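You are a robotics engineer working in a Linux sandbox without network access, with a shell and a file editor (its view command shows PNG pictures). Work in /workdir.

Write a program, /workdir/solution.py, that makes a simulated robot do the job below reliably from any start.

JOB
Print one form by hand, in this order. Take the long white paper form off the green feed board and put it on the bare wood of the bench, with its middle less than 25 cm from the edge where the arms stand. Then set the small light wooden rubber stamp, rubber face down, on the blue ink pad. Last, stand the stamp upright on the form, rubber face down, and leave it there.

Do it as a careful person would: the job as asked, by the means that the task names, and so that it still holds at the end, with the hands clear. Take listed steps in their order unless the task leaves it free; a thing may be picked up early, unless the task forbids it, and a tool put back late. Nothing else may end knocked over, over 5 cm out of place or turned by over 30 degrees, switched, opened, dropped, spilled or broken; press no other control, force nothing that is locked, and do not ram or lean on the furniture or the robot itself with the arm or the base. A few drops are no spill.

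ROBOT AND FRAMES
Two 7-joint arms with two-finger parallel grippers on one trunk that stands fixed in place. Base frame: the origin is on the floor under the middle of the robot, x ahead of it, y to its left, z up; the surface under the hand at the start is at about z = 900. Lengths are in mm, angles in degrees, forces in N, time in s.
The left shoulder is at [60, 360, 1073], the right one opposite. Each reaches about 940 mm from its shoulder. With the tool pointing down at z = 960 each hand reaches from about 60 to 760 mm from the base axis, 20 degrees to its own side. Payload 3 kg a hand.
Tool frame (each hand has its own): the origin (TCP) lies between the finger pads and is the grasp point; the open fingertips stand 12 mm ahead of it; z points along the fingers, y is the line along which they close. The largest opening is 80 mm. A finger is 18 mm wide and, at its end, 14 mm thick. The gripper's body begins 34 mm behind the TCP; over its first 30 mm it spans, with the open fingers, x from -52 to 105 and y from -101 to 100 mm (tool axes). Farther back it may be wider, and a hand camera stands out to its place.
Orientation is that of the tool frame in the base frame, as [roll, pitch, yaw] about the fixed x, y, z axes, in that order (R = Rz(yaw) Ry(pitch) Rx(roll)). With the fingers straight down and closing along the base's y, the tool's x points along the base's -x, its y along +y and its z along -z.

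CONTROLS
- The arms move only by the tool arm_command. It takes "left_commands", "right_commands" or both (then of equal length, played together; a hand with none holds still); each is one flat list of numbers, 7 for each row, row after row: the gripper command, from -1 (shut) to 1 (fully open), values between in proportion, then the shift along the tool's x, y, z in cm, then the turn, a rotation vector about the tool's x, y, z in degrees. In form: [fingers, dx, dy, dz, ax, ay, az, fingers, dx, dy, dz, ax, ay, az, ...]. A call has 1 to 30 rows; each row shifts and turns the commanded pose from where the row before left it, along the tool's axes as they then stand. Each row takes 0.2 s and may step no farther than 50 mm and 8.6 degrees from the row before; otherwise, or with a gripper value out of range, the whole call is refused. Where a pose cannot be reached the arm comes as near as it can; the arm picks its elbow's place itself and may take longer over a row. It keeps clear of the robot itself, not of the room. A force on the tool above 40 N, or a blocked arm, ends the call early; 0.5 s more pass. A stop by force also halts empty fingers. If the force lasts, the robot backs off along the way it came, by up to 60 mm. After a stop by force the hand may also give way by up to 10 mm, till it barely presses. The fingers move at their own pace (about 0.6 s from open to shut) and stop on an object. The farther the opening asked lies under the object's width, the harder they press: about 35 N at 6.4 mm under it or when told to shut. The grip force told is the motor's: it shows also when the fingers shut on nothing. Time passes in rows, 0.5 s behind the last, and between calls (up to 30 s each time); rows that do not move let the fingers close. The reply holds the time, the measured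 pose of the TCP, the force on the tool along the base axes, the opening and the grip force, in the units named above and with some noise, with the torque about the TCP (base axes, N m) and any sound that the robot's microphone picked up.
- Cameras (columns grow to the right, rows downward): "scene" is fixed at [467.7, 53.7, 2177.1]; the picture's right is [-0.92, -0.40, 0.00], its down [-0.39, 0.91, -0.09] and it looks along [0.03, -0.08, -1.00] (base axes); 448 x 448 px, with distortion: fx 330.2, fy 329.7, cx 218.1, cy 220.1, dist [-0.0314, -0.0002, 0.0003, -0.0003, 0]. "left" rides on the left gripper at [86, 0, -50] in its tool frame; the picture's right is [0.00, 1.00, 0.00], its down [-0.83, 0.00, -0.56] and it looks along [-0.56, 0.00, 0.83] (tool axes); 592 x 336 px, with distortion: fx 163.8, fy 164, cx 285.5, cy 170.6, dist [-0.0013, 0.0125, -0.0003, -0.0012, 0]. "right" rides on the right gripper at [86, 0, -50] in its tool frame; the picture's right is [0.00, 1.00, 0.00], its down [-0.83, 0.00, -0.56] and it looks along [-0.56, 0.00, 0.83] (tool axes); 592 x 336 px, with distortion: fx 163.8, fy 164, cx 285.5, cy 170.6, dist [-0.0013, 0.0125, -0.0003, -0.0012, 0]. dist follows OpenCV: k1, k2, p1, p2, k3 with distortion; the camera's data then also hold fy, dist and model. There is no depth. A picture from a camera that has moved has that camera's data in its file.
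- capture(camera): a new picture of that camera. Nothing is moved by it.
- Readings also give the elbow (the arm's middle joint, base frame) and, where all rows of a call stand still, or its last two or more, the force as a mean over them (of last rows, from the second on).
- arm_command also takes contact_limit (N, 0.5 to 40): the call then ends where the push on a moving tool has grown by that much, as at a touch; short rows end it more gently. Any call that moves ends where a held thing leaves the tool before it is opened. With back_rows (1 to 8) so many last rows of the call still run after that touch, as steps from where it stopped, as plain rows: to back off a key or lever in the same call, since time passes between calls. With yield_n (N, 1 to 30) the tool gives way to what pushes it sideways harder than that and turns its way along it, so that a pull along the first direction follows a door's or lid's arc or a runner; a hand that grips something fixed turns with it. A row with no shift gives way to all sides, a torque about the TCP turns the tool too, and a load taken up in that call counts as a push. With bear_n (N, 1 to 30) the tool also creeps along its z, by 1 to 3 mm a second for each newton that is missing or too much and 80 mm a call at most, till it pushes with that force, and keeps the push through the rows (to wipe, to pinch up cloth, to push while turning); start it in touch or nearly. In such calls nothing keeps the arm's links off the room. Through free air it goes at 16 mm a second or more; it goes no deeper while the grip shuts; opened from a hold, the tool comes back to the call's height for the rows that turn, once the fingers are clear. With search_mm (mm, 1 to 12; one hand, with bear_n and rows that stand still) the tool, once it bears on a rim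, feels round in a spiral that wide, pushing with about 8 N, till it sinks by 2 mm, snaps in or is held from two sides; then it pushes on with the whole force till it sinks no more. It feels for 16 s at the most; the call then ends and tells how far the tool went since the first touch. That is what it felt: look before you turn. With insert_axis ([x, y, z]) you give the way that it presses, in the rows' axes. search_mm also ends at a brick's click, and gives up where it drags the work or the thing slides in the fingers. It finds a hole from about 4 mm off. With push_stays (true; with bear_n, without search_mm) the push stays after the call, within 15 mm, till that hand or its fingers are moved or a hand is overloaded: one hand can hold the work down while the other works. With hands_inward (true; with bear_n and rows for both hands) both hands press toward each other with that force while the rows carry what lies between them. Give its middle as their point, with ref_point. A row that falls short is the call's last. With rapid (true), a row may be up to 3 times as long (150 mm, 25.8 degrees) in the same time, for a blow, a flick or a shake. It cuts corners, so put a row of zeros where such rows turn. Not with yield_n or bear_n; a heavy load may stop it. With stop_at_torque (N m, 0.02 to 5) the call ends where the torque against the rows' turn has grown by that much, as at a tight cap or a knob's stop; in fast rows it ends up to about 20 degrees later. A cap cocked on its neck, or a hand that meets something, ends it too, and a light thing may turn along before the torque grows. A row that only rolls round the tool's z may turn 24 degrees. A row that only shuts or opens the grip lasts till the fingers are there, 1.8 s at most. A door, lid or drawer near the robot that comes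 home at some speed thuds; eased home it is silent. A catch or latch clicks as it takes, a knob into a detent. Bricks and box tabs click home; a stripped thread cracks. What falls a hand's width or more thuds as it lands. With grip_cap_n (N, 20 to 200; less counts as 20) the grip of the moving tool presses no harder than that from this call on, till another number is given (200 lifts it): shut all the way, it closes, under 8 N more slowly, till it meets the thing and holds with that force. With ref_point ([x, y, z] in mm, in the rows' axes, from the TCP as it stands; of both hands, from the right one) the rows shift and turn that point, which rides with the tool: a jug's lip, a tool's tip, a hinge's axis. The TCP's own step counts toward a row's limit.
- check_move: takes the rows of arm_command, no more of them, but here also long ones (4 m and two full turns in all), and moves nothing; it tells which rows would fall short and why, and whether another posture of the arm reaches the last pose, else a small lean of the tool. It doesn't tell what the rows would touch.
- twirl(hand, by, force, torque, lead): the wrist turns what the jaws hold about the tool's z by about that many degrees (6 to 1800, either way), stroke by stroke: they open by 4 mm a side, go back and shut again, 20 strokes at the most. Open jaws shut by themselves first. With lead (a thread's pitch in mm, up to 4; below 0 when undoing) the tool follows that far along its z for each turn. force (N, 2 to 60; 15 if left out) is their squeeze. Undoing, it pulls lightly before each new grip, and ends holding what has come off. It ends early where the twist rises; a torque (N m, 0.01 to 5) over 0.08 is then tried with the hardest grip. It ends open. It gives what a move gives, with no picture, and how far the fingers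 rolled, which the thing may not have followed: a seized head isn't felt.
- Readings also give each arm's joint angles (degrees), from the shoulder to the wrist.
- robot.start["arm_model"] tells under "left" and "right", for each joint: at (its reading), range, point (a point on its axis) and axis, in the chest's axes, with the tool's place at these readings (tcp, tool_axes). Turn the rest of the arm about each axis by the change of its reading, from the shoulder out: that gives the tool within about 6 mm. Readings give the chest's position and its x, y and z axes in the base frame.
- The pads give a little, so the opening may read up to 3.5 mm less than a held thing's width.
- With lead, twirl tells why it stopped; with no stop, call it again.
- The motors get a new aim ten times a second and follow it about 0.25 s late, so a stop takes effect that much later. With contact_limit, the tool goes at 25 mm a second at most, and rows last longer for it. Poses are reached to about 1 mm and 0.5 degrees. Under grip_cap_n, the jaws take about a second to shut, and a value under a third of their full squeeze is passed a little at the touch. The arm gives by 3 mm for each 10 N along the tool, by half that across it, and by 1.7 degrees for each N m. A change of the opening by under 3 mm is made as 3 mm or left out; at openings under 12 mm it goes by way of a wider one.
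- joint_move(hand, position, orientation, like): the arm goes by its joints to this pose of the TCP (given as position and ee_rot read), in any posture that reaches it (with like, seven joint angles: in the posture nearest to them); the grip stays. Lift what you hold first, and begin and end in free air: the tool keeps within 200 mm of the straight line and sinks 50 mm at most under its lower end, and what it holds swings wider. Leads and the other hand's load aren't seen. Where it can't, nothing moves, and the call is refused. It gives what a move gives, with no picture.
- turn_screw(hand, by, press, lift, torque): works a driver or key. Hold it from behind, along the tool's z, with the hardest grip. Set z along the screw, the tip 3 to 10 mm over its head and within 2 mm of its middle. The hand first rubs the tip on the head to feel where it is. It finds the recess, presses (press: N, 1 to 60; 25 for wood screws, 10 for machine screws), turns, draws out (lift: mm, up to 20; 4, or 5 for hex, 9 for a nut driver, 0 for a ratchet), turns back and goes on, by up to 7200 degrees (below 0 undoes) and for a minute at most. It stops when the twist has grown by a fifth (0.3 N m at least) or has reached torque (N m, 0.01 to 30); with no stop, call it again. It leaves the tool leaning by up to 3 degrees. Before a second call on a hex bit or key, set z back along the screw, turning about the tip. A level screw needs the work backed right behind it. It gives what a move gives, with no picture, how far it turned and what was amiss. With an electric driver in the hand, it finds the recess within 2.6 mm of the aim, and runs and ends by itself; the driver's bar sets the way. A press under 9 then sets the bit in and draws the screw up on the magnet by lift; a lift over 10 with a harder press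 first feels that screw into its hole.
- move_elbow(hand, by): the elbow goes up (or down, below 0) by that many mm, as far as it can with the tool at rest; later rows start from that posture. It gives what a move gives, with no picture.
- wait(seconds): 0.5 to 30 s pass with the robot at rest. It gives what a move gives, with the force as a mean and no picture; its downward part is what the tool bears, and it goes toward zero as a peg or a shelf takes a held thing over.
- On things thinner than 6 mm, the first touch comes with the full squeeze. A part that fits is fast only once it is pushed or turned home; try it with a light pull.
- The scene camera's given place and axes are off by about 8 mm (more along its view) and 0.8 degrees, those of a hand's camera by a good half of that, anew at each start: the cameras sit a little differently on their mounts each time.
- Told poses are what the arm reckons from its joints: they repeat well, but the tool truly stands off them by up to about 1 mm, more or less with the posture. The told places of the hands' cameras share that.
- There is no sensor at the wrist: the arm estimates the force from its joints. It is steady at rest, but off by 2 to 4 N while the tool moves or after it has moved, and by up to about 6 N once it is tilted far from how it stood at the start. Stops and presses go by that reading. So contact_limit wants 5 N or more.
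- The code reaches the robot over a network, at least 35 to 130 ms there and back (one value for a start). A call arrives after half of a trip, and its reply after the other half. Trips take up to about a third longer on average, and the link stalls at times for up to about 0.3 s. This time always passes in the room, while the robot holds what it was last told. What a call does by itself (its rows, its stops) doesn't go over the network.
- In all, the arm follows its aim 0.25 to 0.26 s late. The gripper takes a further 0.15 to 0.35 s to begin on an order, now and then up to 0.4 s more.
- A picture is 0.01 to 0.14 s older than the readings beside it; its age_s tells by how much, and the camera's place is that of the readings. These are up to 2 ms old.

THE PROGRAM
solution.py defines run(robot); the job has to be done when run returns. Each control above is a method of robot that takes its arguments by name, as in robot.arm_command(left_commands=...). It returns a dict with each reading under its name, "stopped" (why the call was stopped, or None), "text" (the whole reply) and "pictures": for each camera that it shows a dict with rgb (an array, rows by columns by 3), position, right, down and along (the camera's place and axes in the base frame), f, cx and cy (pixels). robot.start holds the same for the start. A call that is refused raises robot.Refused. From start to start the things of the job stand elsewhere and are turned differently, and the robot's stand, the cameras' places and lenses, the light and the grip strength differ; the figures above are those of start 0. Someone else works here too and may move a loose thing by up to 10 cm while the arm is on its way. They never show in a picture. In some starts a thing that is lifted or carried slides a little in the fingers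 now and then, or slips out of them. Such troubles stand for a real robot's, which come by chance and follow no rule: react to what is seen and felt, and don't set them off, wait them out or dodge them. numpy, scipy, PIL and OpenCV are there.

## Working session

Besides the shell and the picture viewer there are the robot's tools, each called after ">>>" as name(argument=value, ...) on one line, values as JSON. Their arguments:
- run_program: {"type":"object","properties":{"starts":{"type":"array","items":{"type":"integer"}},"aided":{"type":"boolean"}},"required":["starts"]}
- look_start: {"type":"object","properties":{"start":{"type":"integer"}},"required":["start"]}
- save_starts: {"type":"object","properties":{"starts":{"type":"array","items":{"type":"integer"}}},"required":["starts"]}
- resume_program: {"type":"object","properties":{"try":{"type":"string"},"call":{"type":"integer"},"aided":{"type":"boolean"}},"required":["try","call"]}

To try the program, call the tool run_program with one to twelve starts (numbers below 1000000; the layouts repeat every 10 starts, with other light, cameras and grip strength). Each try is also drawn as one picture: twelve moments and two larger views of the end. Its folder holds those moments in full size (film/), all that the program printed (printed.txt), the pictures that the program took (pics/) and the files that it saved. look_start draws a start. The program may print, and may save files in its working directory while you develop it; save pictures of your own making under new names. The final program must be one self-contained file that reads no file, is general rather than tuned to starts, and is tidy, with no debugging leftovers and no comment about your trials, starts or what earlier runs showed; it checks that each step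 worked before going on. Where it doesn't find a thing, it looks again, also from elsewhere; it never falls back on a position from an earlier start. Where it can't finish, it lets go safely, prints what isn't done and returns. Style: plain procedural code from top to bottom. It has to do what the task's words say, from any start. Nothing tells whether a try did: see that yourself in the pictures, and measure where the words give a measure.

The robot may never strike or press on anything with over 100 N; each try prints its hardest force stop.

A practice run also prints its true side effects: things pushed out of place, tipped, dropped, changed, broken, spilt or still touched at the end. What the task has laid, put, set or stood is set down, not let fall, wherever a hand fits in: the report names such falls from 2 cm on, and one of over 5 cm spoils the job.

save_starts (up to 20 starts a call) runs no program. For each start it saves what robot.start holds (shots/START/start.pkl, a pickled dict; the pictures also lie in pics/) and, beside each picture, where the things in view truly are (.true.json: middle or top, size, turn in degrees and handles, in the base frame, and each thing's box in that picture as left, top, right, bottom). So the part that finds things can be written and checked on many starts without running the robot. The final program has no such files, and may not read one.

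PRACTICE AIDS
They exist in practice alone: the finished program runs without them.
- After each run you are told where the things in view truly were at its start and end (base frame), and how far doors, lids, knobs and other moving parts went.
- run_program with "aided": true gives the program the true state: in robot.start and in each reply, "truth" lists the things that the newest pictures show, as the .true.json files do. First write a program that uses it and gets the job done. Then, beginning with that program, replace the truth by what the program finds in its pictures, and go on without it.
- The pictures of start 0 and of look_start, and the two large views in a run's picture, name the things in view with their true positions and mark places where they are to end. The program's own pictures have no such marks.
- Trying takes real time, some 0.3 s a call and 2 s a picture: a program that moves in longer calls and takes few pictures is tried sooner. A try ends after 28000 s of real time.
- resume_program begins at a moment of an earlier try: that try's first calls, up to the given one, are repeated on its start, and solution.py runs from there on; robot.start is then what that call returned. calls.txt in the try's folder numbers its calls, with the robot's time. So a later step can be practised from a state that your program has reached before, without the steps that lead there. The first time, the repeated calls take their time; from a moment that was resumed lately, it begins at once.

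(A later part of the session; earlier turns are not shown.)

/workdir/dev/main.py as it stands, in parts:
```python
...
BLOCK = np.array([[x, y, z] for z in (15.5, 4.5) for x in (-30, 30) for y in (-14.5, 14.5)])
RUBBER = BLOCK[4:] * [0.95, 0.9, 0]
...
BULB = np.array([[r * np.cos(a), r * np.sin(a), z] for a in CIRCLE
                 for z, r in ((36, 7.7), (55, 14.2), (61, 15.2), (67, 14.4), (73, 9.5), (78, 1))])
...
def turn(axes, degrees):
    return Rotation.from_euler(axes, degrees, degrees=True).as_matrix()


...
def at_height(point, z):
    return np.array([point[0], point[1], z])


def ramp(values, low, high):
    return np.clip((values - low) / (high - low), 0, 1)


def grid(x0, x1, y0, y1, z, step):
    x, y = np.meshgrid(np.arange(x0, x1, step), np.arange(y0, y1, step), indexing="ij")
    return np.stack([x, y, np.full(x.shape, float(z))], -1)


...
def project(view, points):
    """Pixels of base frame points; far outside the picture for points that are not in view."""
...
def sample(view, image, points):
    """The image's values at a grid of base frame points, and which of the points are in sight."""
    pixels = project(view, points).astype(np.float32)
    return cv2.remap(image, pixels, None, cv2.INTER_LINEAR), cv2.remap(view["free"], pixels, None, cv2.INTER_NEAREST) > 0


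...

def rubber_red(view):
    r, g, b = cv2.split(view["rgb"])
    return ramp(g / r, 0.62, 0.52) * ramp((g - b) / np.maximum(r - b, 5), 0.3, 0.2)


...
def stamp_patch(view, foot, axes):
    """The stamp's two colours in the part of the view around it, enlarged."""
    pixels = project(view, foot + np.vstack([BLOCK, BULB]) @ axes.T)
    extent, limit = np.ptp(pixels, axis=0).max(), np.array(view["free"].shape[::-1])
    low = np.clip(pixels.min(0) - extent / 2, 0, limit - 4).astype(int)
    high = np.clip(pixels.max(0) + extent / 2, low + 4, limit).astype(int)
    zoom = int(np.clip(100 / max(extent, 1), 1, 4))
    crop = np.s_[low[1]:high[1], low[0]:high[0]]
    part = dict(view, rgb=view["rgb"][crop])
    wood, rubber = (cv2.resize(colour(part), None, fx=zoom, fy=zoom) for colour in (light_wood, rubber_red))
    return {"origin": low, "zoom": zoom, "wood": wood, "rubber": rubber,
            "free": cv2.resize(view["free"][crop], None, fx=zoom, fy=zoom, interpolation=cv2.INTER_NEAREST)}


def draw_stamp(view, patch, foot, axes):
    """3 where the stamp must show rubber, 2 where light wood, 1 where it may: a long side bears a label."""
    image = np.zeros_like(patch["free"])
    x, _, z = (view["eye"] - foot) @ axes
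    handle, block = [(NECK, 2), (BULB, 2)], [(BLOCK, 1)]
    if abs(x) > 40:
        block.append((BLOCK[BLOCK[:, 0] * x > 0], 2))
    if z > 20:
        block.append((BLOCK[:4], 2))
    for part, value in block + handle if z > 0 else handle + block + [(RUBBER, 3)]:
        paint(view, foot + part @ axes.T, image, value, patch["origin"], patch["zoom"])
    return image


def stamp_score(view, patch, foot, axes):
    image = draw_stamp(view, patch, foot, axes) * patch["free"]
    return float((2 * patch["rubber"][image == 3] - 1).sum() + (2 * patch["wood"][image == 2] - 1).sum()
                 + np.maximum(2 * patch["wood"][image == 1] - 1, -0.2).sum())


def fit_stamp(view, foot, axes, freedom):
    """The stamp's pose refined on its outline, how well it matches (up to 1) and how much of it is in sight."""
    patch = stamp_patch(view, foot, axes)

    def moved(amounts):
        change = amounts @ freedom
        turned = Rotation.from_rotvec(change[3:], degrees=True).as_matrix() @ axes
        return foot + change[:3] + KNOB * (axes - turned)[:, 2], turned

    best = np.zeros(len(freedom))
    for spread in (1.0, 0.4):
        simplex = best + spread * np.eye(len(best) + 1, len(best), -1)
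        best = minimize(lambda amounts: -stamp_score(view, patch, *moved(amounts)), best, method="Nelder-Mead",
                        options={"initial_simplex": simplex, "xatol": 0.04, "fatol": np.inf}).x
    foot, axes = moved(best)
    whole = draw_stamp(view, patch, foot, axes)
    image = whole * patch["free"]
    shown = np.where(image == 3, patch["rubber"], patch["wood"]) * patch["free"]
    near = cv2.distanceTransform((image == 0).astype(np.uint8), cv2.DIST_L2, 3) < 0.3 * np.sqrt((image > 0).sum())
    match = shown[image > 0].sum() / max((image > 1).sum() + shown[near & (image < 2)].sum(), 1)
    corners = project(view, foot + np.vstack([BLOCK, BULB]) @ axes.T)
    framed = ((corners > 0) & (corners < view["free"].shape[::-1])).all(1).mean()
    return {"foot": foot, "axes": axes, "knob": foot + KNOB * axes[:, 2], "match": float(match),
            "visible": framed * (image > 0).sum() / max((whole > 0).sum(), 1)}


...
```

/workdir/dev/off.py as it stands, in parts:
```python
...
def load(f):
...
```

```bash
cd /workdir && sed -n 780,1110p dev/main.py
```

```text
    """Take the form by its overhanging edge and lift it; returns the hand that holds it, or None."""
    direction = across(form)
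    hand = max(SIDE, key=lambda h: least_slack(h, pinch_poses(h, edge, direction)))
    park(robot, OTHER[hand])
    opening[hand] = 60
    over, before, *_ = pinch_poses(hand, edge, direction)
    if not (hover(robot, hand, *over) and move(robot, hand, before, step=25)):
        move(robot, hand, over)
        return None
    view = look(robot, hand)
    points = edge + np.linspace(0, 60, 13)[:, None] * before[1][:, 0]
    seen, clear = find_edges(view, paper_white(view), points, np.tile(-direction, (13, 1)), 22)
    if clear.mean() > 0.6:
        edge = edge + direction * np.median((seen - edge)[clear] @ direction)
        _, before, around, *lift = pinch_poses(hand, edge, direction)
        if move(robot, hand, before, around, step=8, contact_limit=10):
            set_fingers(robot, hand, 0)
            if holds_form(hand) and move(robot, hand, *lift, step=15, twist=4) and holds_form(hand):
                return hand
            set_fingers(robot, hand, 60)
    if pose(hand)[0][2] < over[0][2]:
        move(robot, hand, before, over, step=20)
    return None


def holds_form(hand):
    return 0.5 < readings[hand + "_grip_width"] < 6


def lay_form(robot, hand):
    """Carry the hanging form to a clear place and roll it out there."""
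    update_map([look(robot, OTHER[hand])])
    over, *down, out, away = laying_poses(hand, choose_form_place(hand))
    if move(robot, hand, over, step=25, twist=4) and holds_form(hand):
        move(robot, hand, *down, step=14, twist=4)
    set_fingers(robot, hand, 25)
    if pose(hand)[0][2] < BENCH + 60:
        move(robot, hand, out, away, step=15)


def view_form_on_bench(robot, hand):
    park(robot, OTHER[hand])
    opening[hand] = 80
    for x, y in ((330, 60 * SIDE[hand]), (470, 0), (330, 300 * SIDE[hand])):
        hover(robot, hand, np.array([x, y, BENCH + 290]), tool(0))
        form = find_form_on_bench(look(robot, hand))
        if form is not None and form["found"].min() >= 0.3:
            return form
    return None


def form_in_place(form):
    """Whether the form lies flat, wholly on the bench, near enough to the front edge and clear of the pad."""
    sheet = form["middle"] + grid(-200, 201, -80, 81, 0, 20) @ turn("z", form["yaw"]).T
    return (np.abs(form["size"] - FORM).max() < 12 and inward(form["middle"]) < 225 and inward(sheet).min() > 0
            and outside(sheet, known["pad"], PAD + 14).min() > 0)


def place_form(robot):
    for _ in range(5):
        seen = view_form_on_board(robot)
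        if seen is None:
            break
        form, board = seen
        lengthwise = np.array(sorted(np.arange(-100, 101, 5), key=abs))[:, None] * turn("z", form["yaw"])[:, 0]
        edge = form["middle"] - across(form) * form["size"][1] / 2 + lengthwise
        overhang = outside(edge, board, board["size"])
        hand = pinch_form(robot, form, edge[np.argmax(overhang > 34)])
        if hand is None:
            continue
        lay_form(robot, hand)
        form = view_form_on_bench(robot, hand)
        if form is not None and form_in_place(form):
            known["form"] = form
            return
    raise Unfinished("the form could not be laid on the bench")


# ---------------------------------------------------------------- steps 2 and 3: the stamp

def choose_spot(hands, start, goal):
    """A bare spot for the stamp that these hands reach, on the way from the start to the goal."""
    room = clearance((known["bare"] | near_stamp(70)) & (outside(MAP, known["pad"], TIN) > 0)
                     & (outside(MAP, known["form"], FORM) > 0))
    reach = np.min([stamping_slack(hand, MAP) for hand in hands], axis=0)
    way = np.linalg.norm(MAP - start, axis=-1) + np.linalg.norm(MAP - goal, axis=-1)
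    merit = 2 * np.minimum(room, 80) + 4 * np.minimum(reach, 40) - 0.1 * way - 5 * np.maximum(abs(inward(MAP) - 190) - 90, 0)
    return MAP[np.unravel_index(merit.argmax(), merit.shape)]


def plan_way(start, goal):
    """Corners of a way for the stamp's foot: low round what is in the way if possible, else over it."""
    flat = (outside(MAP, known["pad"], TIN) < 25) | (outside(MAP, known["form"], FORM) < 25)
    room = clearance(known["bare"] | flat | near_stamp(90))
    corners = np.vstack([(start + goal) / 2, MAP[::5, ::5][abs(inward(MAP[::5, ::5]) - 190) < 100]])
    shares = np.linspace(0, 1, 30)[:, None, None]
    points = np.concatenate([start + shares * (corners - start), goal + shares * (corners - goal)])
    needed = np.minimum(55, np.minimum(map_value(room, start), map_value(room, goal)) - CELL)
    clear = map_value(room, points).min(0) >= max(needed, 35)
    length = np.linalg.norm((corners - start)[:, :2], axis=1) + np.linalg.norm((corners - goal)[:, :2], axis=1)
    z = BENCH + (CARRY_HEIGHT if clear.any() else 100)
    return [at_height(point, z) for point in (start, corners[np.argmin(length + 1e4 * ~clear)], goal)]


def holds_stamp(hand):
    return 18 < readings[hand + "_grip_width"] < 35


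def in_hand(hand, stamp):
    """The stamp's foot and axes in the tool's frame."""
    point, axes = pose(hand)
    return (stamp["foot"] - point) @ axes, axes.T @ stamp["axes"]


def holding_pose(grip, foot, axes):
    """The tool's pose that puts the held stamp's foot here, with these axes."""
    tool_axes = axes @ grip[1].T
    return foot - tool_axes @ grip[0], tool_axes


def close_in(robot, hand, heading):
    """Come down over the stamp, looking again at each stage; True once it stays where it was seen."""
    park(robot, OTHER[hand])
    opening[hand] = 66
    close = np.linalg.norm(pose(hand)[0] - known["stamp"]["knob"]) < 80
    for _ in range(5):
        aim = known["stamp"]["knob"]
        if not hover(robot, hand, aim + (55 if close else 110) * UP, tool(heading)):
            return False
        stamp = find_stamp(look(robot, hand))
        if stamp is None and not close:
            return False
        settled = close and stamp is not None and np.linalg.norm(stamp["knob"] - aim) < 8
        known["stamp"], close = stamp or known["stamp"], stamp is not None
        if settled:
            return True
    return False


def still_there(view, stamp):
    seen = fit_stamp(view, stamp["foot"], stamp["axes"], ON_A_TOP)
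    return seen["match"] > 0.5 and np.linalg.norm(seen["knob"] - stamp["knob"]) < 7


def pick_stamp(robot, hand, heading, lean=0):
    """Grip the stamp's knob; returns the grip, or None if the stamp is not, or does not rest, as expected."""
    expected = known["stamp"]["axes"][:, 2]
    if not close_in(robot, hand, heading) or known["stamp"]["axes"][:, 2] @ expected < 0.95:
        return None
    stamp, axes = known["stamp"], tool(heading, lean)
    point = at_height(stamp["knob"], max(stamp["knob"][2] - 3, surface_under(stamp["knob"]) + 20))
    before = (point - 45 * axes[:, 2], axes)
    if (not lean or move(robot, hand, before)) and move(robot, hand, before, (point, axes), step=8, contact_limit=8):
        if tilt_of(stamp["axes"]) > 45 or still_there(look(robot, hand), stamp):
            set_fingers(robot, hand, 0)
            if holds_stamp(hand):
                grip = in_hand(hand, stamp)
                return grip[0] - [0, (grip[0] + KNOB * grip[1][:, 2])[1], 0], grip[1]
            set_fingers(robot, hand, 66)
    move(robot, hand, before, (point + 60 * UP, tool(heading)), step=20)
    return None


def check_grip(view, hand, grip):
    """The grip as the view shows it, if the stamp has shifted in the fingers; else the grip as it was."""
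    point, axes = pose(hand)
    foot, stamp_axes = point + axes @ grip[0], axes @ grip[1]
    seen = fit_stamp(view, foot, stamp_axes, ANY_WAY)
    shifted = np.linalg.norm(seen["foot"] - foot) > 6 or angle_between(seen["axes"], stamp_axes) > 6
    return in_hand(hand, seen) if shifted and seen["match"] > 0.8 else grip


def lower_stamp(robot, hand, point, axes):
    """Lower the stamp till it touches; True if it did so with the tool at this pose."""
    if not move(robot, hand, (at_height(point, pose(hand)[0][2]), axes), step=20, twist=5) or not holds_stamp(hand):
        return False
    for _ in range(2):
        move(robot, hand, (point - 10 * UP, axes), step=2.2, contact_limit=6)
        if pose(hand)[0][2] < point[2] + 7:
            return holds_stamp(hand)
    return False


def let_go(robot, hand):
    """Open and rise; the stamp is then to be looked for under the hand."""
    set_fingers(robot, hand, 66)
    point, axes = pose(hand)
    known["stamp"] = dict(known["stamp"], foot=at_height(point, BENCH))
    move(robot, hand, (point + 58 * UP, axes), step=20)


def carry_stamp(robot, hand, goal, name=None, finder=None):
    """Pick the stamp up and set it down on the middle of the goal, which the finder looks for again on arrival."""
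    start, yaw = known["stamp"]["foot"], heading_of(known["stamp"]["axes"][:, 0])
    swing = bearing(hand, goal["middle"]) - bearing(hand, start)
    extra = wrap(goal["yaw"] - yaw - swing, 180) if finder else 0
    grip = pick_stamp(robot, hand, bearing(hand, start) - extra / 2)
    if grip is None:
        return False
    start, start_yaw = known["stamp"]["foot"], heading_of(known["stamp"]["axes"][:, 0])
    yaw = start_yaw + swing + extra
    done = False
    for beyond, higher in ((45, 0), (45, 0), (110, 15), (60, 110), (45, 0)):
        yaw += wrap(goal["yaw"] - yaw, 180) if finder else 0
        axes = turn("z", yaw)
        lookout = goal["middle"] - (beyond if finder else 0) * holding_pose(grip, start, axes)[1][:, 0]
        way = plan_way(start, lookout)
        way[-1] = way[-1] + higher * UP
        poses = [holding_pose(grip, p, turn("z", y)) for p, y in zip(way, np.linspace(start_yaw, yaw, 3))]
        move(robot, hand, poses[0], step=15)
        if not (holds_stamp(hand) and move(robot, hand, *poses[1:], step=22, twist=6) and holds_stamp(hand)):
            break
        start, start_yaw = way[-1], yaw
        view = look(robot, hand)
        grip = check_grip(view, hand, grip)
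        seen = finder(view) if finder else goal
        if seen is None:
            continue
        near, goal = np.linalg.norm(seen["middle"] - goal["middle"]) < 60, seen
        if finder:
            known[name] = seen
            yaw += wrap(goal["yaw"] - yaw, 180)
        if near and not higher:
            done = lower_stamp(robot, hand, *holding_pose(grip, goal["middle"], turn("z", yaw)))
            if done or not holds_stamp(hand):
                break
    if holds_stamp(hand) and not done:
        put_aside(robot, hand, grip)
    let_go(robot, hand)
    return done


def put_aside(robot, hand, grip):
    """Set a stamp that cannot reach its goal down on bare wood."""
    point, axes = pose(hand)
    upright = turn("z", heading_of((axes @ grip[1])[:, 0]))
    spot = choose_spot([hand], point, point)
    move(robot, hand, *[holding_pose(grip, p, upright) for p in plan_way(point + axes @ grip[0], spot)], step=22)
    lower_stamp(robot, hand, *holding_pose(grip, spot, upright))


def resting_pose(grip, spot, axes, lift=0):
    """The tool's pose over the spot in which the held stamp's lowest part is at this height over the bench."""
    corners = (grip[0] + np.vstack([BLOCK - 4.5 * UP, BULB]) @ grip[1].T) @ axes.T
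    return at_height(spot, BENCH + lift - corners[:, 2].min()), axes


def right_stamp(robot, hand):
    """One step in standing a toppled stamp up: lay it crosswise on a clear spot, or tip it up from there."""
    home = np.array([440.0, 230.0 * SIDE[hand], BENCH])
    knob, spot = known["stamp"]["knob"], choose_spot([hand], home, home)
    off = wrap(heading_of(known["stamp"]["axes"][:, 2]) - bearing(hand, knob))
    if np.linalg.norm((knob - spot)[:2]) < 50 and 50 < abs(off) < 95:
        heading = bearing(hand, knob) + off
        grip = pick_stamp(robot, hand, heading, -40)
        stages = [(knob, tool(heading, lean), 15) for lean in (-40, -20, 0, 20, 42)]
    else:
        first = bearing(hand, knob) + wrap(off, 180)
        heading = bearing(hand, spot) + wrap(off, 180) + np.copysign(75, off) - off
        grip = pick_stamp(robot, hand, first)
        stages = [(p, tool(h), p[2] - BENCH) for p, h in zip(plan_way(knob, spot), np.linspace(first, heading, 3))]
    if grip is not None:
        move(robot, hand, *[resting_pose(grip, *stage) for stage in stages], step=20, twist=5)
        lower_stamp(robot, hand, *resting_pose(grip, *pose(hand)))
        let_go(robot, hand)
        move(robot, hand, (pose(hand)[0] + 20 * UP, tool(heading)))


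def bring_stamp(robot, name, size, margin, finder):
    """Get the stamp to stand on the pad or the form; out of one hand's reach, it changes hands on the bench."""
    for _ in range(24):
        foot, goal = known["stamp"]["foot"], known[name]
        both = {h: min(stamping_slack(h, foot), stamping_slack(h, goal["middle"])) for h in SIDE}
        hand = max(SIDE, key=lambda h: min(both[h], 30) - 0.01 * np.linalg.norm(pose(h)[0] - foot))
        nearest = max(SIDE, key=lambda h: min(stamping_slack(h, foot), 60) + 0.01 * SIDE[h] * foot[1])
        arrived = False
        if tilt_of(known["stamp"]["axes"]) > 45:
            hand = nearest
            right_stamp(robot, hand)
        elif both[hand] > 15:
            arrived = carry_stamp(robot, hand, goal, name, finder)
        else:
            hand = nearest
            carry_stamp(robot, hand, {"middle": choose_spot(SIDE, foot, goal["middle"])})
        view = look(robot, hand)
        if arrived:
            known[name] = finder(view) or known[name]
        stamp = find_stamp(view)
        if stamp is None:
            survey(robot)
        else:
            known["stamp"] = stamp
        if arrived and stands_on(known["stamp"], known[name], size, margin):
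            return
    raise Unfinished(f"the stamp could not be set on the {name}")


# ---------------------------------------------------------------- the job

def withdraw(robot, hand):
    """Put down what the hand may still hold, and take the hand clear."""
    try:
        if opening[hand] == 0 and readings[hand + "_grip_width"] > 0.5:
            point, axes = pose(hand)
            move(robot, hand, (at_height(point, BENCH + 40), axes), step=3, contact_limit=6)
            set_fingers(robot, hand, 66)
        rise(robot, hand, BENCH + 210)
        park(robot, hand)
    except (Unfinished, robot.Refused) as trouble:
        print(f"The {hand} arm is not parked: {trouble}.")


def run(robot):
    for store in (readings, cameras, known):
        store.clear()
    readings.update(robot.start)
    opening.update(left=80, right=80)
    to_do = ["laying the form on the bench", "setting the stamp on the ink pad", "standing the stamp on the form"]
    try:
        get_bearings(robot)
        place_form(robot)
        to_do.pop(0)
        survey(robot)
        bring_stamp(robot, "pad", PAD, -2, find_pad)
        to_do.pop(0)
        bring_stamp(robot, "form", FORM, 10, follow_form)
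        print("The form lies on the bench with the inked stamp standing on it.")
    except (Unfinished, robot.Refused) as trouble:
        print(f"Stopped: {trouble}. Not done: {', '.join(to_do)}.")
    for hand in sorted(SIDE, key=lambda h: pose(h)[0][2]):
        withdraw(robot, hand)
```

```bash
cd /workdir && cat dev/harness.py dev/off.py dev/sv.py dev/sl.sh dev/ev.py dev/lg.sh dev/t15.py; ls runs | tail -15
```

```text
# ======== dev harness
import pickle as _pk, time as _tm, sys as _sys
_log = open("log.txt", "w")
def _L(*a): print(*a, file=_log, flush=True)
def _fmt(v):
    if isinstance(v, dict): return "{" + " ".join(f"{k}={_fmt(x)}" for k, x in v.items() if k not in ("rgb", "free", "knob")) + "}"
    if isinstance(v, np.ndarray):
        if v.shape == (3, 3): return f"[yaw{heading_of(v[:,0]):.0f} tilt{tilt_of(v):.0f}]"
        return str(np.round(v, 1).tolist())
    if isinstance(v, (tuple, list)): return "(" + ", ".join(_fmt(x) for x in v) + ")"
    if isinstance(v, (float, np.floating)): return f"{v:.2f}"
    return str(v)
class _Rec:
    def __init__(s, r): s.r = r; s.start = r.start; s.Refused = r.Refused; s.n = 0; s.k = 0
    def __getattr__(s, name):
        def call(**kw):
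            s.n += 1
            rep = getattr(s.r, name)(**kw)
            if name == "capture":
                h = kw["camera"]; T = {t["name"]: t for t in rep.get("truth", [])}
                _pk.dump({"pic": rep["pictures"][h], "hand": h, "readings": {k: v for k, v in readings.items() if k not in ("pictures", "arm_model")}, "truth": T, "cameras": dict(cameras), "known": {k: v for k, v in known.items() }, "by": _sys._getframe(3).f_code.co_name}, open(f"c{s.n:03d}.pkl", "wb"))
                _L(s.n, "capture", h, *[f"<{n[-5:]} {T[n].get('centre', T[n].get('top'))} {T[n].get('yaw', '')} {T[n].get('tilt', T[n].get('lies_open', ''))}>" for n in ("overtime form", "rubber stamp", "stamp pad") if n in T])
            elif name == "check_move": _L(s.n, name, {k: v for k, v in rep.items() if k != "truth"})
            elif name != "wait":
                h = kw.get("hand") or ("left" if "left_commands" in kw else "right")
                _L(s.n, name[:5], h, "t", rep["time"], rep[h + "_position"], "w", rep[h + "_grip_width"], "q", [round(q) for q in rep[h + "_joint angles"]], (rep["stopped"] or "")[:90], *[l for l in rep["text"].split("\n") if "sound" in l or "short" in l or "thud" in l])
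            return rep
        return call
def _wrap(name):
    f = globals()[name]
    def g(*a, **k):
        r = f(*a, **k)
        if name != "move" or not r: _L("   ", name, _fmt(r))
        return r
    globals()[name] = g
for _n in "move mounting_error find_bench_edge find_pad find_stamp find_form_on_board find_form_on_bench follow_form find_board choose_form_place choose_spot plan_way pinch_form pick_stamp check_grip lower_stamp carry_stamp form_in_place stands_on".split() + list(globals().get("_MORE", [])):
    if _n in globals(): _wrap(_n)
_run = globals().get("_test", run)
def run(robot):
    _run(_Rec(robot))
import sys,glob,pickle,time,os; sys.path.insert(0,'/workdir/dev')
import numpy as np, cv2
import main as M
class R:
    def __init__(s,d): s.d=d
    def wait(s,**k): return s.d['readings']
    def capture(s,camera): return {'pictures':{camera:s.d['pic']}}
def raw(f):
    d=pickle.load(open(f,'rb')); return M.snapshot(R(d),d['hand']),d
CAL={}
def load(f):
    if isinstance(f,tuple): f=f"/workdir/runs/{f[0]}/c{f[1]:03d}.pkl"
    v,d=raw(f); run=os.path.dirname(f); h=d['hand']
    if h in d.get('cameras',{}): M.cameras[h]=d['cameras'][h]
    else:
        if (run,h) not in CAL:
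            vs=[]
            for g in sorted(glob.glob(run+'/c[0-9]*.pkl')):
                w,e=raw(g)
                if e['hand']==h: vs.append(w)
                if len(vs)==3: break
            CAL[run,h]=(M.mounting_error(vs)[0],*M.learn_colours(vs))
        M.cameras[h]=CAL[run,h]
    M.known.clear(); M.known.update(d['known']); M.readings.update(d['readings'])
    return M.develop(v,h),d
def fmt(v):
    if isinstance(v, dict): return "{" + " ".join(f"{k}={fmt(x)}" for k, x in v.items() if k not in ("rgb", "free", "knob")) + "}"
    if isinstance(v, np.ndarray):
        if v.shape == (3, 3): return f"[yaw{M.heading_of(v[:,0]):.0f} tilt{M.tilt_of(v):.0f}]"
        return str(np.round(v, 1).tolist())
    if isinstance(v, (tuple, list)): return "(" + ", ".join(fmt(x) for x in v) + ")"
    if isinstance(v, (float, np.floating)): return f"{v:.2f}"
    return str(v)
from off import *
def truth_pose(T):
    return T['rubber stamp']
ims=[]
for a in sys.argv[1:]:
    run,n=a.split(':'); v,d=load((glob.glob('/workdir/runs/'+run)[0].split('/')[-1],int(n)))
    c=np.array(d['truth']['rubber stamp']['centre']); lv=M.light_wood(v)
    px=M.project(v,c+np.array([[x,y,z] for x in(-55,55) for y in(-55,55) for z in(-15,25)])); m=M.project(v,c); r=int(np.clip(np.ptp(px,axis=0).max()/2,20,90))
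    A=np.array([[130/r,0,130-m[0]*130/r],[0,130/r,130-m[1]*130/r]])
    rgb=cv2.warpAffine(np.clip(v['rgb'][...,::-1],0,255).astype('u1'),A,(260,260))
    g=cv2.cvtColor(cv2.warpAffine((lv*200+(1-v['free'])*55).astype('u1'),A,(260,260)),cv2.COLOR_GRAY2BGR)
    s=M.find_stamp(v) or M.fit_stamp(v,M.known['stamp']['foot'],M.known['stamp']['axes'],M.ON_A_TOP)
    for part in (M.BLOCK,M.NECK,M.BULB):
        p=M.project(v,s['foot']+part@s['axes'].T)@A[:,:2].T+A[:,2]
        cv2.polylines(g,[cv2.convexHull(p.astype(np.int32))],True,(0,0,255) if 'rank' in s else (255,128,0),1)
    cv2.putText(g,f"{a[-7:]} {s['match']:.2f} t{M.tilt_of(s['axes']):.0f}",(3,14),0,.5,(0,255,255),1)
    ims.append(np.hstack([rgb,g]))
while len(ims)%3: ims.append(ims[0]*0)
cv2.imwrite('/workdir/dev/m.png',np.vstack([np.hstack(ims[i:i+3]) for i in range(0,len(ims),3)]))
#!/bin/bash
# stamp-centred compact log after a marker: dev/sl.sh run marker lines
awk -v m="$2" 'f{print} $0~m{f=1}' /workdir/runs/$1/log.txt | grep -vE "move False|plan_way|find_pad|close_in True|right_stamp None" | head -${3:-40} | sed -E 's/ q \[[^]]*\]//; s/\.[0-9]([],> ])/\1/g; s/stopped in row ([0-9]+) \([a-z]+ hand\):/STOP\1/; s/the force on the tool changed by as much as was asked; the ?/touch/; s/arm_c //; s/capture (left|right)//; s/< form[^>]*>//; s/<stamp/<S/; s/<p pad[^>]*>//; s/ t [0-9]+//; s/ visible=[0-9.]+//; s/ rank=[0-9.]+//; s/find_stamp \{foot=/fs/; s/axes=//; s/match=//; s/(left|right) //; s/, /,/g' | tr '\n' '|' | sed 's/  */ /g'; echo
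import sys,glob,pickle,re,numpy as np
# python dev/ev.py 007 : events per start
for run in sorted(glob.glob(f"/workdir/runs/{sys.argv[1]}_start*")):
    log=open(run+'/log.txt').read().split('\n'); ev=[]; last={}; held=False
    for l in log:
        m=re.match(r'(\d+) (arm_c|joint) (\w+) t \S+ \[.*?\] w (\S+) q \[.*?\] ?(.*)',l)
        if m:
            n=m[1]
            if m[2]=='joint': ev.append(f"{n}:joint")
            if 'left the tool' in m[5]: ev.append(f"{n}:SLIP")
            elif m[5].strip() and 'changed by as much' not in m[5]: ev.append(f"{n}:{m[5][:60]}")
            if float(m[4])<33: held=True
        m=re.match(r'(\d+) capture',l)
        if m:
            n=m[1]
            for name,p,rest in re.findall(r'<(.{5}) \[(.*?)\] ?(.*?)>',l):
                p=np.array(eval(p)); name=name.strip()
                if name in last and not held and np.linalg.norm(p-last[name])>(25 if name=='form' else 6): ev.append(f"{n}:{name} moved {(p-last[name]).round().tolist()}")
                if name=='p pad' and name in last and held and np.linalg.norm(p-last[name])>6: ev.append(f"{n}:pad moved {(p-last[name]).round().tolist()}")
                if name=='stamp' and float(rest.split()[-1])>8: ev.append(f"{n}:tilt{rest.split()[-1]}")
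                last[name]=p
            held=False
        m=re.match(r'\s+(pick_stamp|carry_stamp|pinch_form|lower_stamp|stands_on|form_in_place|follow_form|find_form_on_\w+|find_board|hover) (None|False)',l)
        if m: ev.append(f"{n}:{m[1]}-{m[2][0]}")
    print(run.split('start')[-1],f"({n})",' '.join(ev)[:int(sys.argv[2]) if len(sys.argv)>2 else 300])
#!/bin/bash
# dev/lg.sh run from to : compact log
sed -n "${2:-1},${3:-9999}p" /workdir/runs/$1/log.txt | sed -E 's/ q \[[^]]*\]//; s/\.0([],> ])/\1/g; s/stopped in row ([0-9]+) \([a-z]+ hand\):/STOP\1/; s/the force on the tool changed by as much as was asked; the ?/touch/; s/arm_c //; s/capture/cap/; s/< form/<F/; s/<stamp/<S/; s/<p pad/<P/' | cut -c1-${W:-170}
# stamp finder against truth on free-standing captures: python dev/t15.py 'glob'
from off import *
from multiprocessing import Pool
def job(f):
    cv2.setNumThreads(1)
    d=pickle.load(open(f,'rb')); h=d['hand']; r=d['readings']
    if 'edge' not in d['known'] or 'rubber stamp' not in d['truth'] or r[h+'_grip_width']<50: return
    T=d['truth']['rubber stamp']; c=np.array(T['centre']); P=np.array(r[h+'_position'])
    if np.linalg.norm(P-c)<45 or np.linalg.norm((P-c)[:2])>330: return
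    v,d=load(f); s=M.find_stamp(v); k=('up' if T['tilt']<20 else 'side' if T['tilt']<98 else 'end')+('-far' if P[2]>1150 else '-near')
    if s is None: return k,f[-12:-4],np.nan,np.nan,np.nan
    return k,f[-12:-4],np.linalg.norm((s['foot']+39*s['axes'][:,2]-c)[:2]),abs(M.tilt_of(s['axes'])-T['tilt']),s['match']
if __name__=="__main__":
    fs=sorted(sum((glob.glob(f"/workdir/runs/{g}/c[0-9]*.pkl") for g in sys.argv[1:]),[]))
    fs=[f for f in fs if not(('start226' in f or 'start237' in f or 'start166' in f) and int(f[-7:-4])>105)]
    with Pool(2) as p: R_=[r for r in p.map(job,fs) if r]
    for k in sorted({r[0] for r in R_}):
        a=np.array([r[2:] for r in R_ if r[0]==k]); bad=[f"{r[1]}({r[2]:.0f},{r[3]:.0f})" for r in R_ if r[0]==k and not(r[2]<12 and r[3]<10)]
        print(k,len(a),"err",np.nanpercentile(a[:,0],[50,90]).round(1),"match",np.nanpercentile(a[:,2],[0,10,50]).round(2),"bad",len(bad),*bad[:10])
009_start226
009_start237
009_start245
010_start245
010_start3001
010_start3012
010_start3023
010_start3034
010_start3045
010_start3056
010_start3067
010_start3078
010_start3089
010_start3090
010_start3101
```

```bash
cd /workdir && python dev/sv.py 010*245:86 010*245:89 010*245:91 010*245:94 010*245:97 010*245:102; dev/sl.sh 010_start245 "^78 " 70
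```

```text
80 <S [497,-431,969] 60 0> | check_grip ([-0,-0,58],[yaw82 tilt180])|81 [461,-403,988] w 30 |82 [461,-403,972] w 30 STOP9 touch| lower_stamp True|83 [460,-403,972] w 66 |84 [460,-403,1030] w 66 | carry_stamp True|86 <S [462,-403,953] 59 0> | find_stamp None|87 [271,-379,1301] w 80 |89 <S [462,-403,953] 59 0> |91 <S [462,-403,953] 59 0> | fs[454,-449,929] [yaw167 tilt90] 0.77}| find_stamp None| stands_on False| choose_spot [440,-230,900]|92 [468,-389,1039] w 66 |94 <S [462,-403,953] 59 0> | fs[461,-402,914] [yaw63 tilt0] 0.93}|95 [462,-402,1029] w 66 |97 <S [462,-403,953] 59 0> | fs[462,-402,914] [yaw62 tilt0] 0.92}| pick_stamp None|99 <S [462,-403,953] 59 0> | fs[462,-402,914] [yaw62 tilt0] 0.92}|100 [462,-402,1030] w 66 |102 <S [462,-403,953] 59 0> | find_stamp None|103 [461,-403,1084] w 66 |105 <S [462,-403,953] 59 0> | find_stamp None| pick_stamp None| carry_stamp False|107 <S [462,-403,953] 59 0> | find_stamp None|108 [269,-380,1299] w 80 |110 <S [462,-403,953] 59 0> |112 <S [462,-403,953] 59 0> | fs[454,-447,929] [yaw167 tilt90] 0.77}| find_stamp None| choose_spot [440,-230,900]|113 [466,-389,1039] w 66 |115 <S [462,-403,953] 59 0> | fs[461,-402,914] [yaw61 tilt0] 0.92}|116 [461,-401,1030] w 66 |118 <S [462,-403,953] 59 0> | fs[461,-402,914] [yaw61 tilt0] 0.92}| pick_stamp None|120 <S [462,-403,953] 59 0> | fs[461,-402,914] [yaw61 tilt0] 0.92}|121 [461,-403,1030] w 66 |123 <S [462,-403,953] 59 0> | find_stamp None|124 [461,-402,1085] w 66 |126 <S [462,-403,953] 59 0> | find_stamp None| pick_stamp None| carry_stamp False|128 <S [462,-403,953] 59 0> | find_stamp None|129 [270,-378,1299] w 80 |131 <S [462,-403,953] 59 0> |133 <S [462,-403,953] 59 0> | fs[454,-448,929] [yaw167 tilt90] 0.77}| find_stamp None| choose_spot [440,-230,900]|134 [467,-389,1039] w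 66 |136 <S [462,-403,953] 59 0> | fs[461,-402,914] [yaw62 tilt0] 0.93}|
```

View /workdir/dev/m.png

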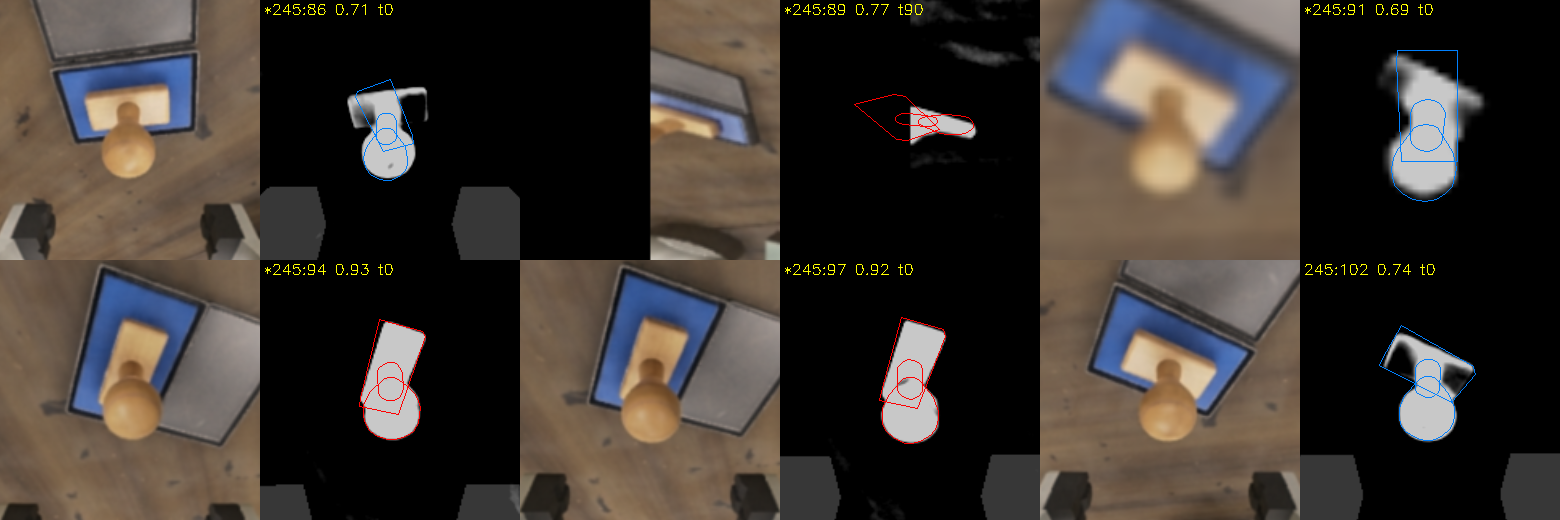

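```bash
cd /workdir/dev && cat > t18.py <<'E'
from off import *
for n in (86,91,94,102):
    v,d=load(('010_start245',n)); T=d['truth']['rubber stamp']; c=np.array(T['centre'])
    R=M.turn('z',T['yaw'])
    print(n,'yellow',round(v['yellow'],1),T['yaw'], 'rawmax', d['pic']['rgb'].max((0,1)))
    for ax in (0,1):
      for s in (-22,22):
        p=M.at_height(c,914+15.5)+R[:,ax]*s
        px=M.project(v,p).round().astype(int); rgb=v['rgb'][px[1],px[0]]
        r,g,b=rgb
        print('   ',ax,s,rgb.round(), d['pic']['rgb'][px[1],px[0]], 'b/r %.2f g/r %.2f (g-b)/(r-b) %.2f y %.2f'%(b/r,g/r,(g-b)/(r-b),(r-b)/v['yellow']))
print(M.cameras)
E
python t18.py
```

```text
86 yellow 51.0 59.0 rawmax [217 230 238]
    0 -22 [221. 199. 159.] [179 185 167] b/r 0.72 g/r 0.90 (g-b)/(r-b) 0.64 y 1.20
    0 22 [228. 209. 184.] [185 195 191] b/r 0.81 g/r 0.92 (g-b)/(r-b) 0.57 y 0.86
    1 -22 [159. 116.  70.] [134 114  79] b/r 0.44 g/r 0.73 (g-b)/(r-b) 0.52 y 1.75
    1 22 [56. 63. 91.] [42 57 95] b/r 1.62 g/r 1.12 (g-b)/(r-b) 0.80 y -0.68
91 yellow 44.9 59.0 rawmax [235 249 255]
    0 -22 [214. 194. 164.] [198 207 195] b/r 0.77 g/r 0.91 (g-b)/(r-b) 0.61 y 1.12
    0 22 [216. 198. 174.] [203 213 205] b/r 0.80 g/r 0.92 (g-b)/(r-b) 0.57 y 0.94
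    1 -22 [150. 112.  77.] [147 127  97] b/r 0.51 g/r 0.75 (g-b)/(r-b) 0.49 y 1.63
    1 22 [109.  95.  98.] [106 105 118] b/r 0.90 g/r 0.87 (g-b)/(r-b) -0.25 y 0.25
94 yellow 48.0 59.0 rawmax [238 255 255]
    0 -22 [200. 166. 111.] [188 180 139] b/r 0.56 g/r 0.83 (g-b)/(r-b) 0.61 y 1.84
    0 22 [189. 145.  95.] [179 161 120] b/r 0.50 g/r 0.77 (g-b)/(r-b) 0.54 y 1.95
    1 -22 [ 52.  78. 132.] [ 55  91 161] b/r 2.56 g/r 1.51 (g-b)/(r-b) 0.68 y -1.68
    1 22 [ 56.  77. 127.] [ 58  90 156] b/r 2.28 g/r 1.39 (g-b)/(r-b) 0.70 y -1.48
102 yellow 49.5 59.0 rawmax [240 255 255]
    0 -22 [219. 200. 172.] [205 214 206] b/r 0.78 g/r 0.91 (g-b)/(r-b) 0.58 y 0.96
    0 22 [222. 201. 167.] [207 215 201] b/r 0.75 g/r 0.91 (g-b)/(r-b) 0.62 y 1.10
    1 -22 [141. 101.  59.] [137 115  78] b/r 0.42 g/r 0.71 (g-b)/(r-b) 0.50 y 1.65
    1 22 [39. 56. 96.] [ 45  70 125] b/r 2.44 g/r 1.42 (g-b)/(r-b) 0.71 y -1.14
{'right': (array([ 0.99793181, -2.32620833, -4.90092191,  0.27102653, -0.09974444,
       -0.07966502]), array([0.58023639, 0.50287338, 0.45178231]), np.float64(1.1222971189349995))}
```

```bash
cd /workdir/dev && cat > t19.py <<'E'
from off import *
from multiprocessing import Pool
def job(f):
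    cv2.setNumThreads(1)
    d=pickle.load(open(f,'rb')); h=d['hand']; r=d['readings']
    if 'edge' not in d['known'] or 'rubber stamp' not in d['truth']: return
    v,d=load(f); out={}
    T=d['truth']['rubber stamp']; c=np.array(T['centre']); P=np.array(r[h+'_position'])
    if T['tilt']<3 and np.linalg.norm(P-c)<200 and np.linalg.norm(P-c)>45:
        R=M.turn('z',T['yaw']); pts=(M.at_height(c,c[2]-39+15.5)+np.outer([-21,21],R[:,0]))[None]
        col,seen=M.sample(v,v['rgb'],pts); 
        if seen.all(): out['top']=col[0][col[0].sum(1).argmax()]
    if 'form' in d['known']:
        F=d['known']['form']; pts=F['middle']+M.grid(-180,181,-60,61,0,6)@M.turn('z',F['yaw']).T
        col,seen=M.sample(v,v['rgb'],pts); seen&=np.linalg.norm(M.project(v,pts)-M.project(v,c),axis=-1)>60
        col=col[seen]; col=col[col[:,0]>170]
        if len(col)>100: out['paper']=np.r_[np.percentile(col[:,2]/col[:,0],[5,50]),np.median(col,0)]
    pts=M.grid(250,600,-600,500,900,5); col,seen=M.sample(v,v['rgb'],pts)
    return f.split('/')[-2][-9:]+':'+f[-7:-4],out
if __name__=="__main__":
    fs=sorted(sum((glob.glob(f"/workdir/runs/{g}/c[0-9]*.pkl") for g in sys.argv[1:]),[]))
    with Pool(2) as p: R_=[r for r in p.map(job,fs) if r]
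    tops=sorted([(o['top'][2]/o['top'][0],n,o['top'].round()) for n,o in R_ if 'top' in o],key=lambda t:-t[0])
    print(len(tops)); 
    for t in tops[:40:2]: print('%.2f'%t[0],*t[1:])
    pap=sorted([(o['paper'][0],n,o['paper'].round(2)) for n,o in R_ if 'paper' in o],key=lambda t:t[0])
    print(len(pap))
    for t in pap[:30:2]: print(*t[1:])
E
OMP_NUM_THREADS=1 python t19.py '007*' '008*' '010*'
```

```text
282
0.81 _start245:191 [224. 207. 181.]
0.81 _start245:254 [224. 207. 181.]
0.81 _start245:252 [224. 207. 181.]
0.81 _start245:317 [224. 207. 180.]
0.80 _start245:294 [222. 205. 178.]
0.80 _start245:170 [225. 207. 180.]
0.80 _start245:231 [225. 207. 180.]
0.80 _start245:233 [227. 208. 181.]
0.80 _start245:275 [226. 207. 180.]
0.80 _start245:147 [225. 207. 179.]
0.79 _start245:126 [224. 205. 176.]
0.78 _start245:107 [224. 204. 175.]
0.78 _start245:291 [222. 203. 173.]
0.77 _start245:270 [220. 202. 170.]
0.77 _start245:207 [222. 202. 171.]
0.77 _start245:165 [224. 204. 172.]
0.76 start3045:086 [228. 207. 173.]
0.76 _start133:066 [245. 221. 185.]
0.73 _start188:062 [227. 202. 165.]
0.71 _start122:062 [224. 202. 159.]
445
start3089:078 [  0.85   0.88 210.11 196.3  187.96]
_start245:160 [  0.86   0.87 231.23 223.27 200.98]
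_start245:118 [  0.87   0.88 234.41 227.7  205.03]
start3089:067 [  0.87   0.94 230.34 223.59 216.29]
start3089:084 [  0.87   0.94 204.4  199.08 191.94]
_start245:112 [  0.88   0.9  222.19 218.35 199.93]
_start245:267 [  0.88   0.89 229.36 225.24 203.81]
start3067:056 [  0.89   0.91 232.9  221.52 212.59]
_start111:100 [  0.89   0.91 247.71 234.87 226.11]
start3056:075 [  0.89   0.93 235.82 227.86 219.81]
_start245:304 [  0.89   0.9  229.33 225.58 205.91]
start3067:062 [  0.9    0.92 221.28 209.41 201.66]
_start245:288 [  0.9    0.9  230.49 226.58 207.63]
_start245:141 [  0.9    0.9  233.79 229.46 210.46]
_start245:259 [  0.9    0.92 227.41 223.42 209.62]
```

```bash
cd /workdir/dev && (OMP_NUM_THREADS=1 python t15.py '007*' '008*' '010*' > /tmp/before.txt; cat /tmp/before.txt) && python - <<'E'
s=open('main.py').read()
def rep(a,b):
    global s
    assert s.count(a)==1,(s.count(a),a)
    s=s.replace(a,b)
rep('''def rubber_red(view):''','''def wood_glare(view):
    r, g, b = cv2.split(view["rgb"])
    return ramp(g, 160, 190) * ramp(b / r, 0.92, 0.86)


def rubber_red(view):''')
rep('''    """The stamp's two colours in the part of the view around it, enlarged."""''',
    '''    """The part of the view around the stamp, enlarged, with each pixel's likeness to each kind of surface."""''')
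rep('''    wood, rubber = (cv2.resize(colour(part), None, fx=zoom, fy=zoom) for colour in (light_wood, rubber_red))
    return {"origin": low, "zoom": zoom, "wood": wood, "rubber": rubber,
''','''    wood, glare, rubber = (cv2.resize(colour(part), None, fx=zoom, fy=zoom)
                           for colour in (light_wood, wood_glare, rubber_red))
    return {"origin": low, "zoom": zoom, "likeness": [wood, wood, wood, np.maximum(wood, glare), rubber],
            "merit": [0, np.maximum(wood - 0.5, -0.1), wood - 0.5, np.maximum(wood, 0.7 * glare) - 0.5, rubber - 0.5],
''')
rep('''    """3 where the stamp must show rubber, 2 where light wood, 1 where it may: a long side bears a label."""''',
    '''    """The kinds of surface: 1 a side that may bear a label, 2 the handle, 3 flat wood that may glare, 4 rubber."""''')
rep('''        block.append((BLOCK[BLOCK[:, 0] * x > 0], 2))''','''        block.append((BLOCK[BLOCK[:, 0] * x > 0], 3))''')
rep('''        block.append((BLOCK[:4], 2))''','''        block.append((BLOCK[:4], 3))''')
rep('''[(RUBBER, 3)]''','''[(RUBBER, 4)]''')
rep('''    image = draw_stamp(view, patch, foot, axes) * patch["free"]
    return float((2 * patch["rubber"][image == 3] - 1).sum() + (2 * patch["wood"][image == 2] - 1).sum()
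                 + np.maximum(2 * patch["wood"][image == 1] - 1, -0.2).sum())
''','''    image = draw_stamp(view, patch, foot, axes) * patch["free"]
    return float(sum(patch["merit"][kind][image == kind].sum() for kind in (1, 2, 3, 4)))
''')
rep('''    shown = np.where(image == 3, patch["rubber"], patch["wood"]) * patch["free"]''','''    shown = np.choose(image, patch["likeness"]) * patch["free"]''')
rep('''    corners = project(view, foot + np.vstack([BLOCK, BULB]) @ axes.T)
    framed = ((corners > 0) & (corners < view["free"].shape[::-1])).all(1).mean()
''','''    outlines = [project(view, foot + part @ axes.T) for part in (BLOCK, BULB)]
    framed = min(((corners > 0) & (corners < view["free"].shape[::-1])).all(1).mean() for corners in outlines)
''')
open('main.py','w').write(s)
E
OMP_NUM_THREADS=1 python t15.py '007*' '008*' '010*'; cd ..; python dev/sv.py 010*245:86 010*245:89 010*245:91 010*245:105 010*245:191 010*245:102
```

```text
end-far 2 err [nan nan] match [nan nan nan] bad 2 226/c063(nan,nan) 226/c097(nan,nan)
end-near 12 err [2.8 3.3] match [0.82 0.83 0.84] bad 0
side-near 29 err [1.8 3.4] match [0.79 0.8  0.86] bad 0
up-far 54 err [1.8 3.4] match [0.77 0.83 0.86] bad 28 133/c024(nan,nan) 144/c025(nan,nan) 144/c044(nan,nan) 144/c054(nan,nan) 144/c074(nan,nan) 144/c084(nan,nan) 144/c094(nan,nan) 144/c104(nan,nan) 155/c024(nan,nan) 199/c025(nan,nan)
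up-near 281 err [1.  2.1] match [0.79 0.91 0.94] bad 36 144/c029(nan,nan) 245/c086(nan,nan) 245/c102(nan,nan) 245/c105(nan,nan) 245/c107(nan,nan) 245/c123(nan,nan) 245/c126(nan,nan) 245/c128(nan,nan) 245/c144(nan,nan) 245/c147(nan,nan)
end-far 2 err [nan nan] match [nan nan nan] bad 2 226/c063(nan,nan) 226/c097(nan,nan)
end-near 12 err [2.8 3.3] match [0.82 0.83 0.84] bad 0
side-near 29 err [1.9 3.4] match [0.79 0.8  0.86] bad 2 200/c087(nan,nan) 200/c090(nan,nan)
up-far 54 err [2.1 4. ] match [0.76 0.81 0.84] bad 11 133/c024(nan,nan) 144/c025(nan,nan) 144/c104(nan,nan) 155/c024(nan,nan) 199/c025(nan,nan) 213/c024(nan,nan) 245/c024(nan,nan) 023/c024(nan,nan) 034/c025(nan,nan) 045/c024(nan,nan)
up-near 281 err [1. 2.] match [0.85 0.9  0.95] bad 2 144/c029(nan,nan) 034/c029(nan,nan)
numpy/lib/_nanfunctions_impl.py:1406: RuntimeWarning: All-NaN slice encountered
  return _nanquantile_unchecked(
numpy/lib/_nanfunctions_impl.py:1406: RuntimeWarning: All-NaN slice encountered
  return _nanquantile_unchecked(
```

View /workdir/dev/m.png

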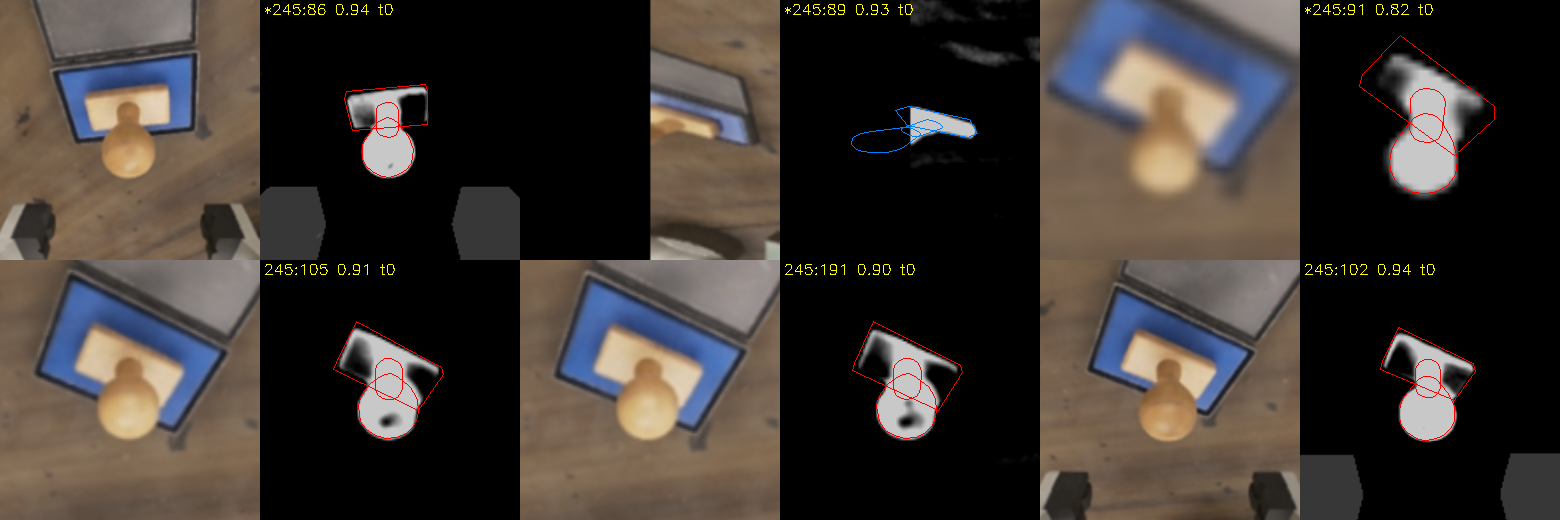

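```bash
cd /workdir && cat > dev/t20.py <<'E'
from off import *
ims=[]
for a in sys.argv[1:]:
    run,n=a.split(':'); v,d=load((glob.glob('/workdir/runs/'+run)[0].split('/')[-1],int(n)))
    im=np.clip(v['rgb'][...,::-1],0,255).astype('u1').copy(); c=np.array(d['truth']['rubber stamp']['centre']); p=M.project(v,c).astype(int)
    cv2.circle(im,tuple(map(int,p)),25,(0,0,255),1); cv2.putText(im,a,(3,14),0,.5,(0,255,255),1); ims.append(im)
while len(ims)%3: ims.append(ims[0]*0)
cv2.imwrite('/workdir/dev/m.png',cv2.resize(np.vstack([np.hstack(ims[i:i+3]) for i in range(0,len(ims),3)]),None,fx=.85,fy=.85))
E
python dev/t20.py 008*200:87 007*133:24 007*144:25 007*144:29 010*3034:25 010*3045:24
```

```text
(no output)
```

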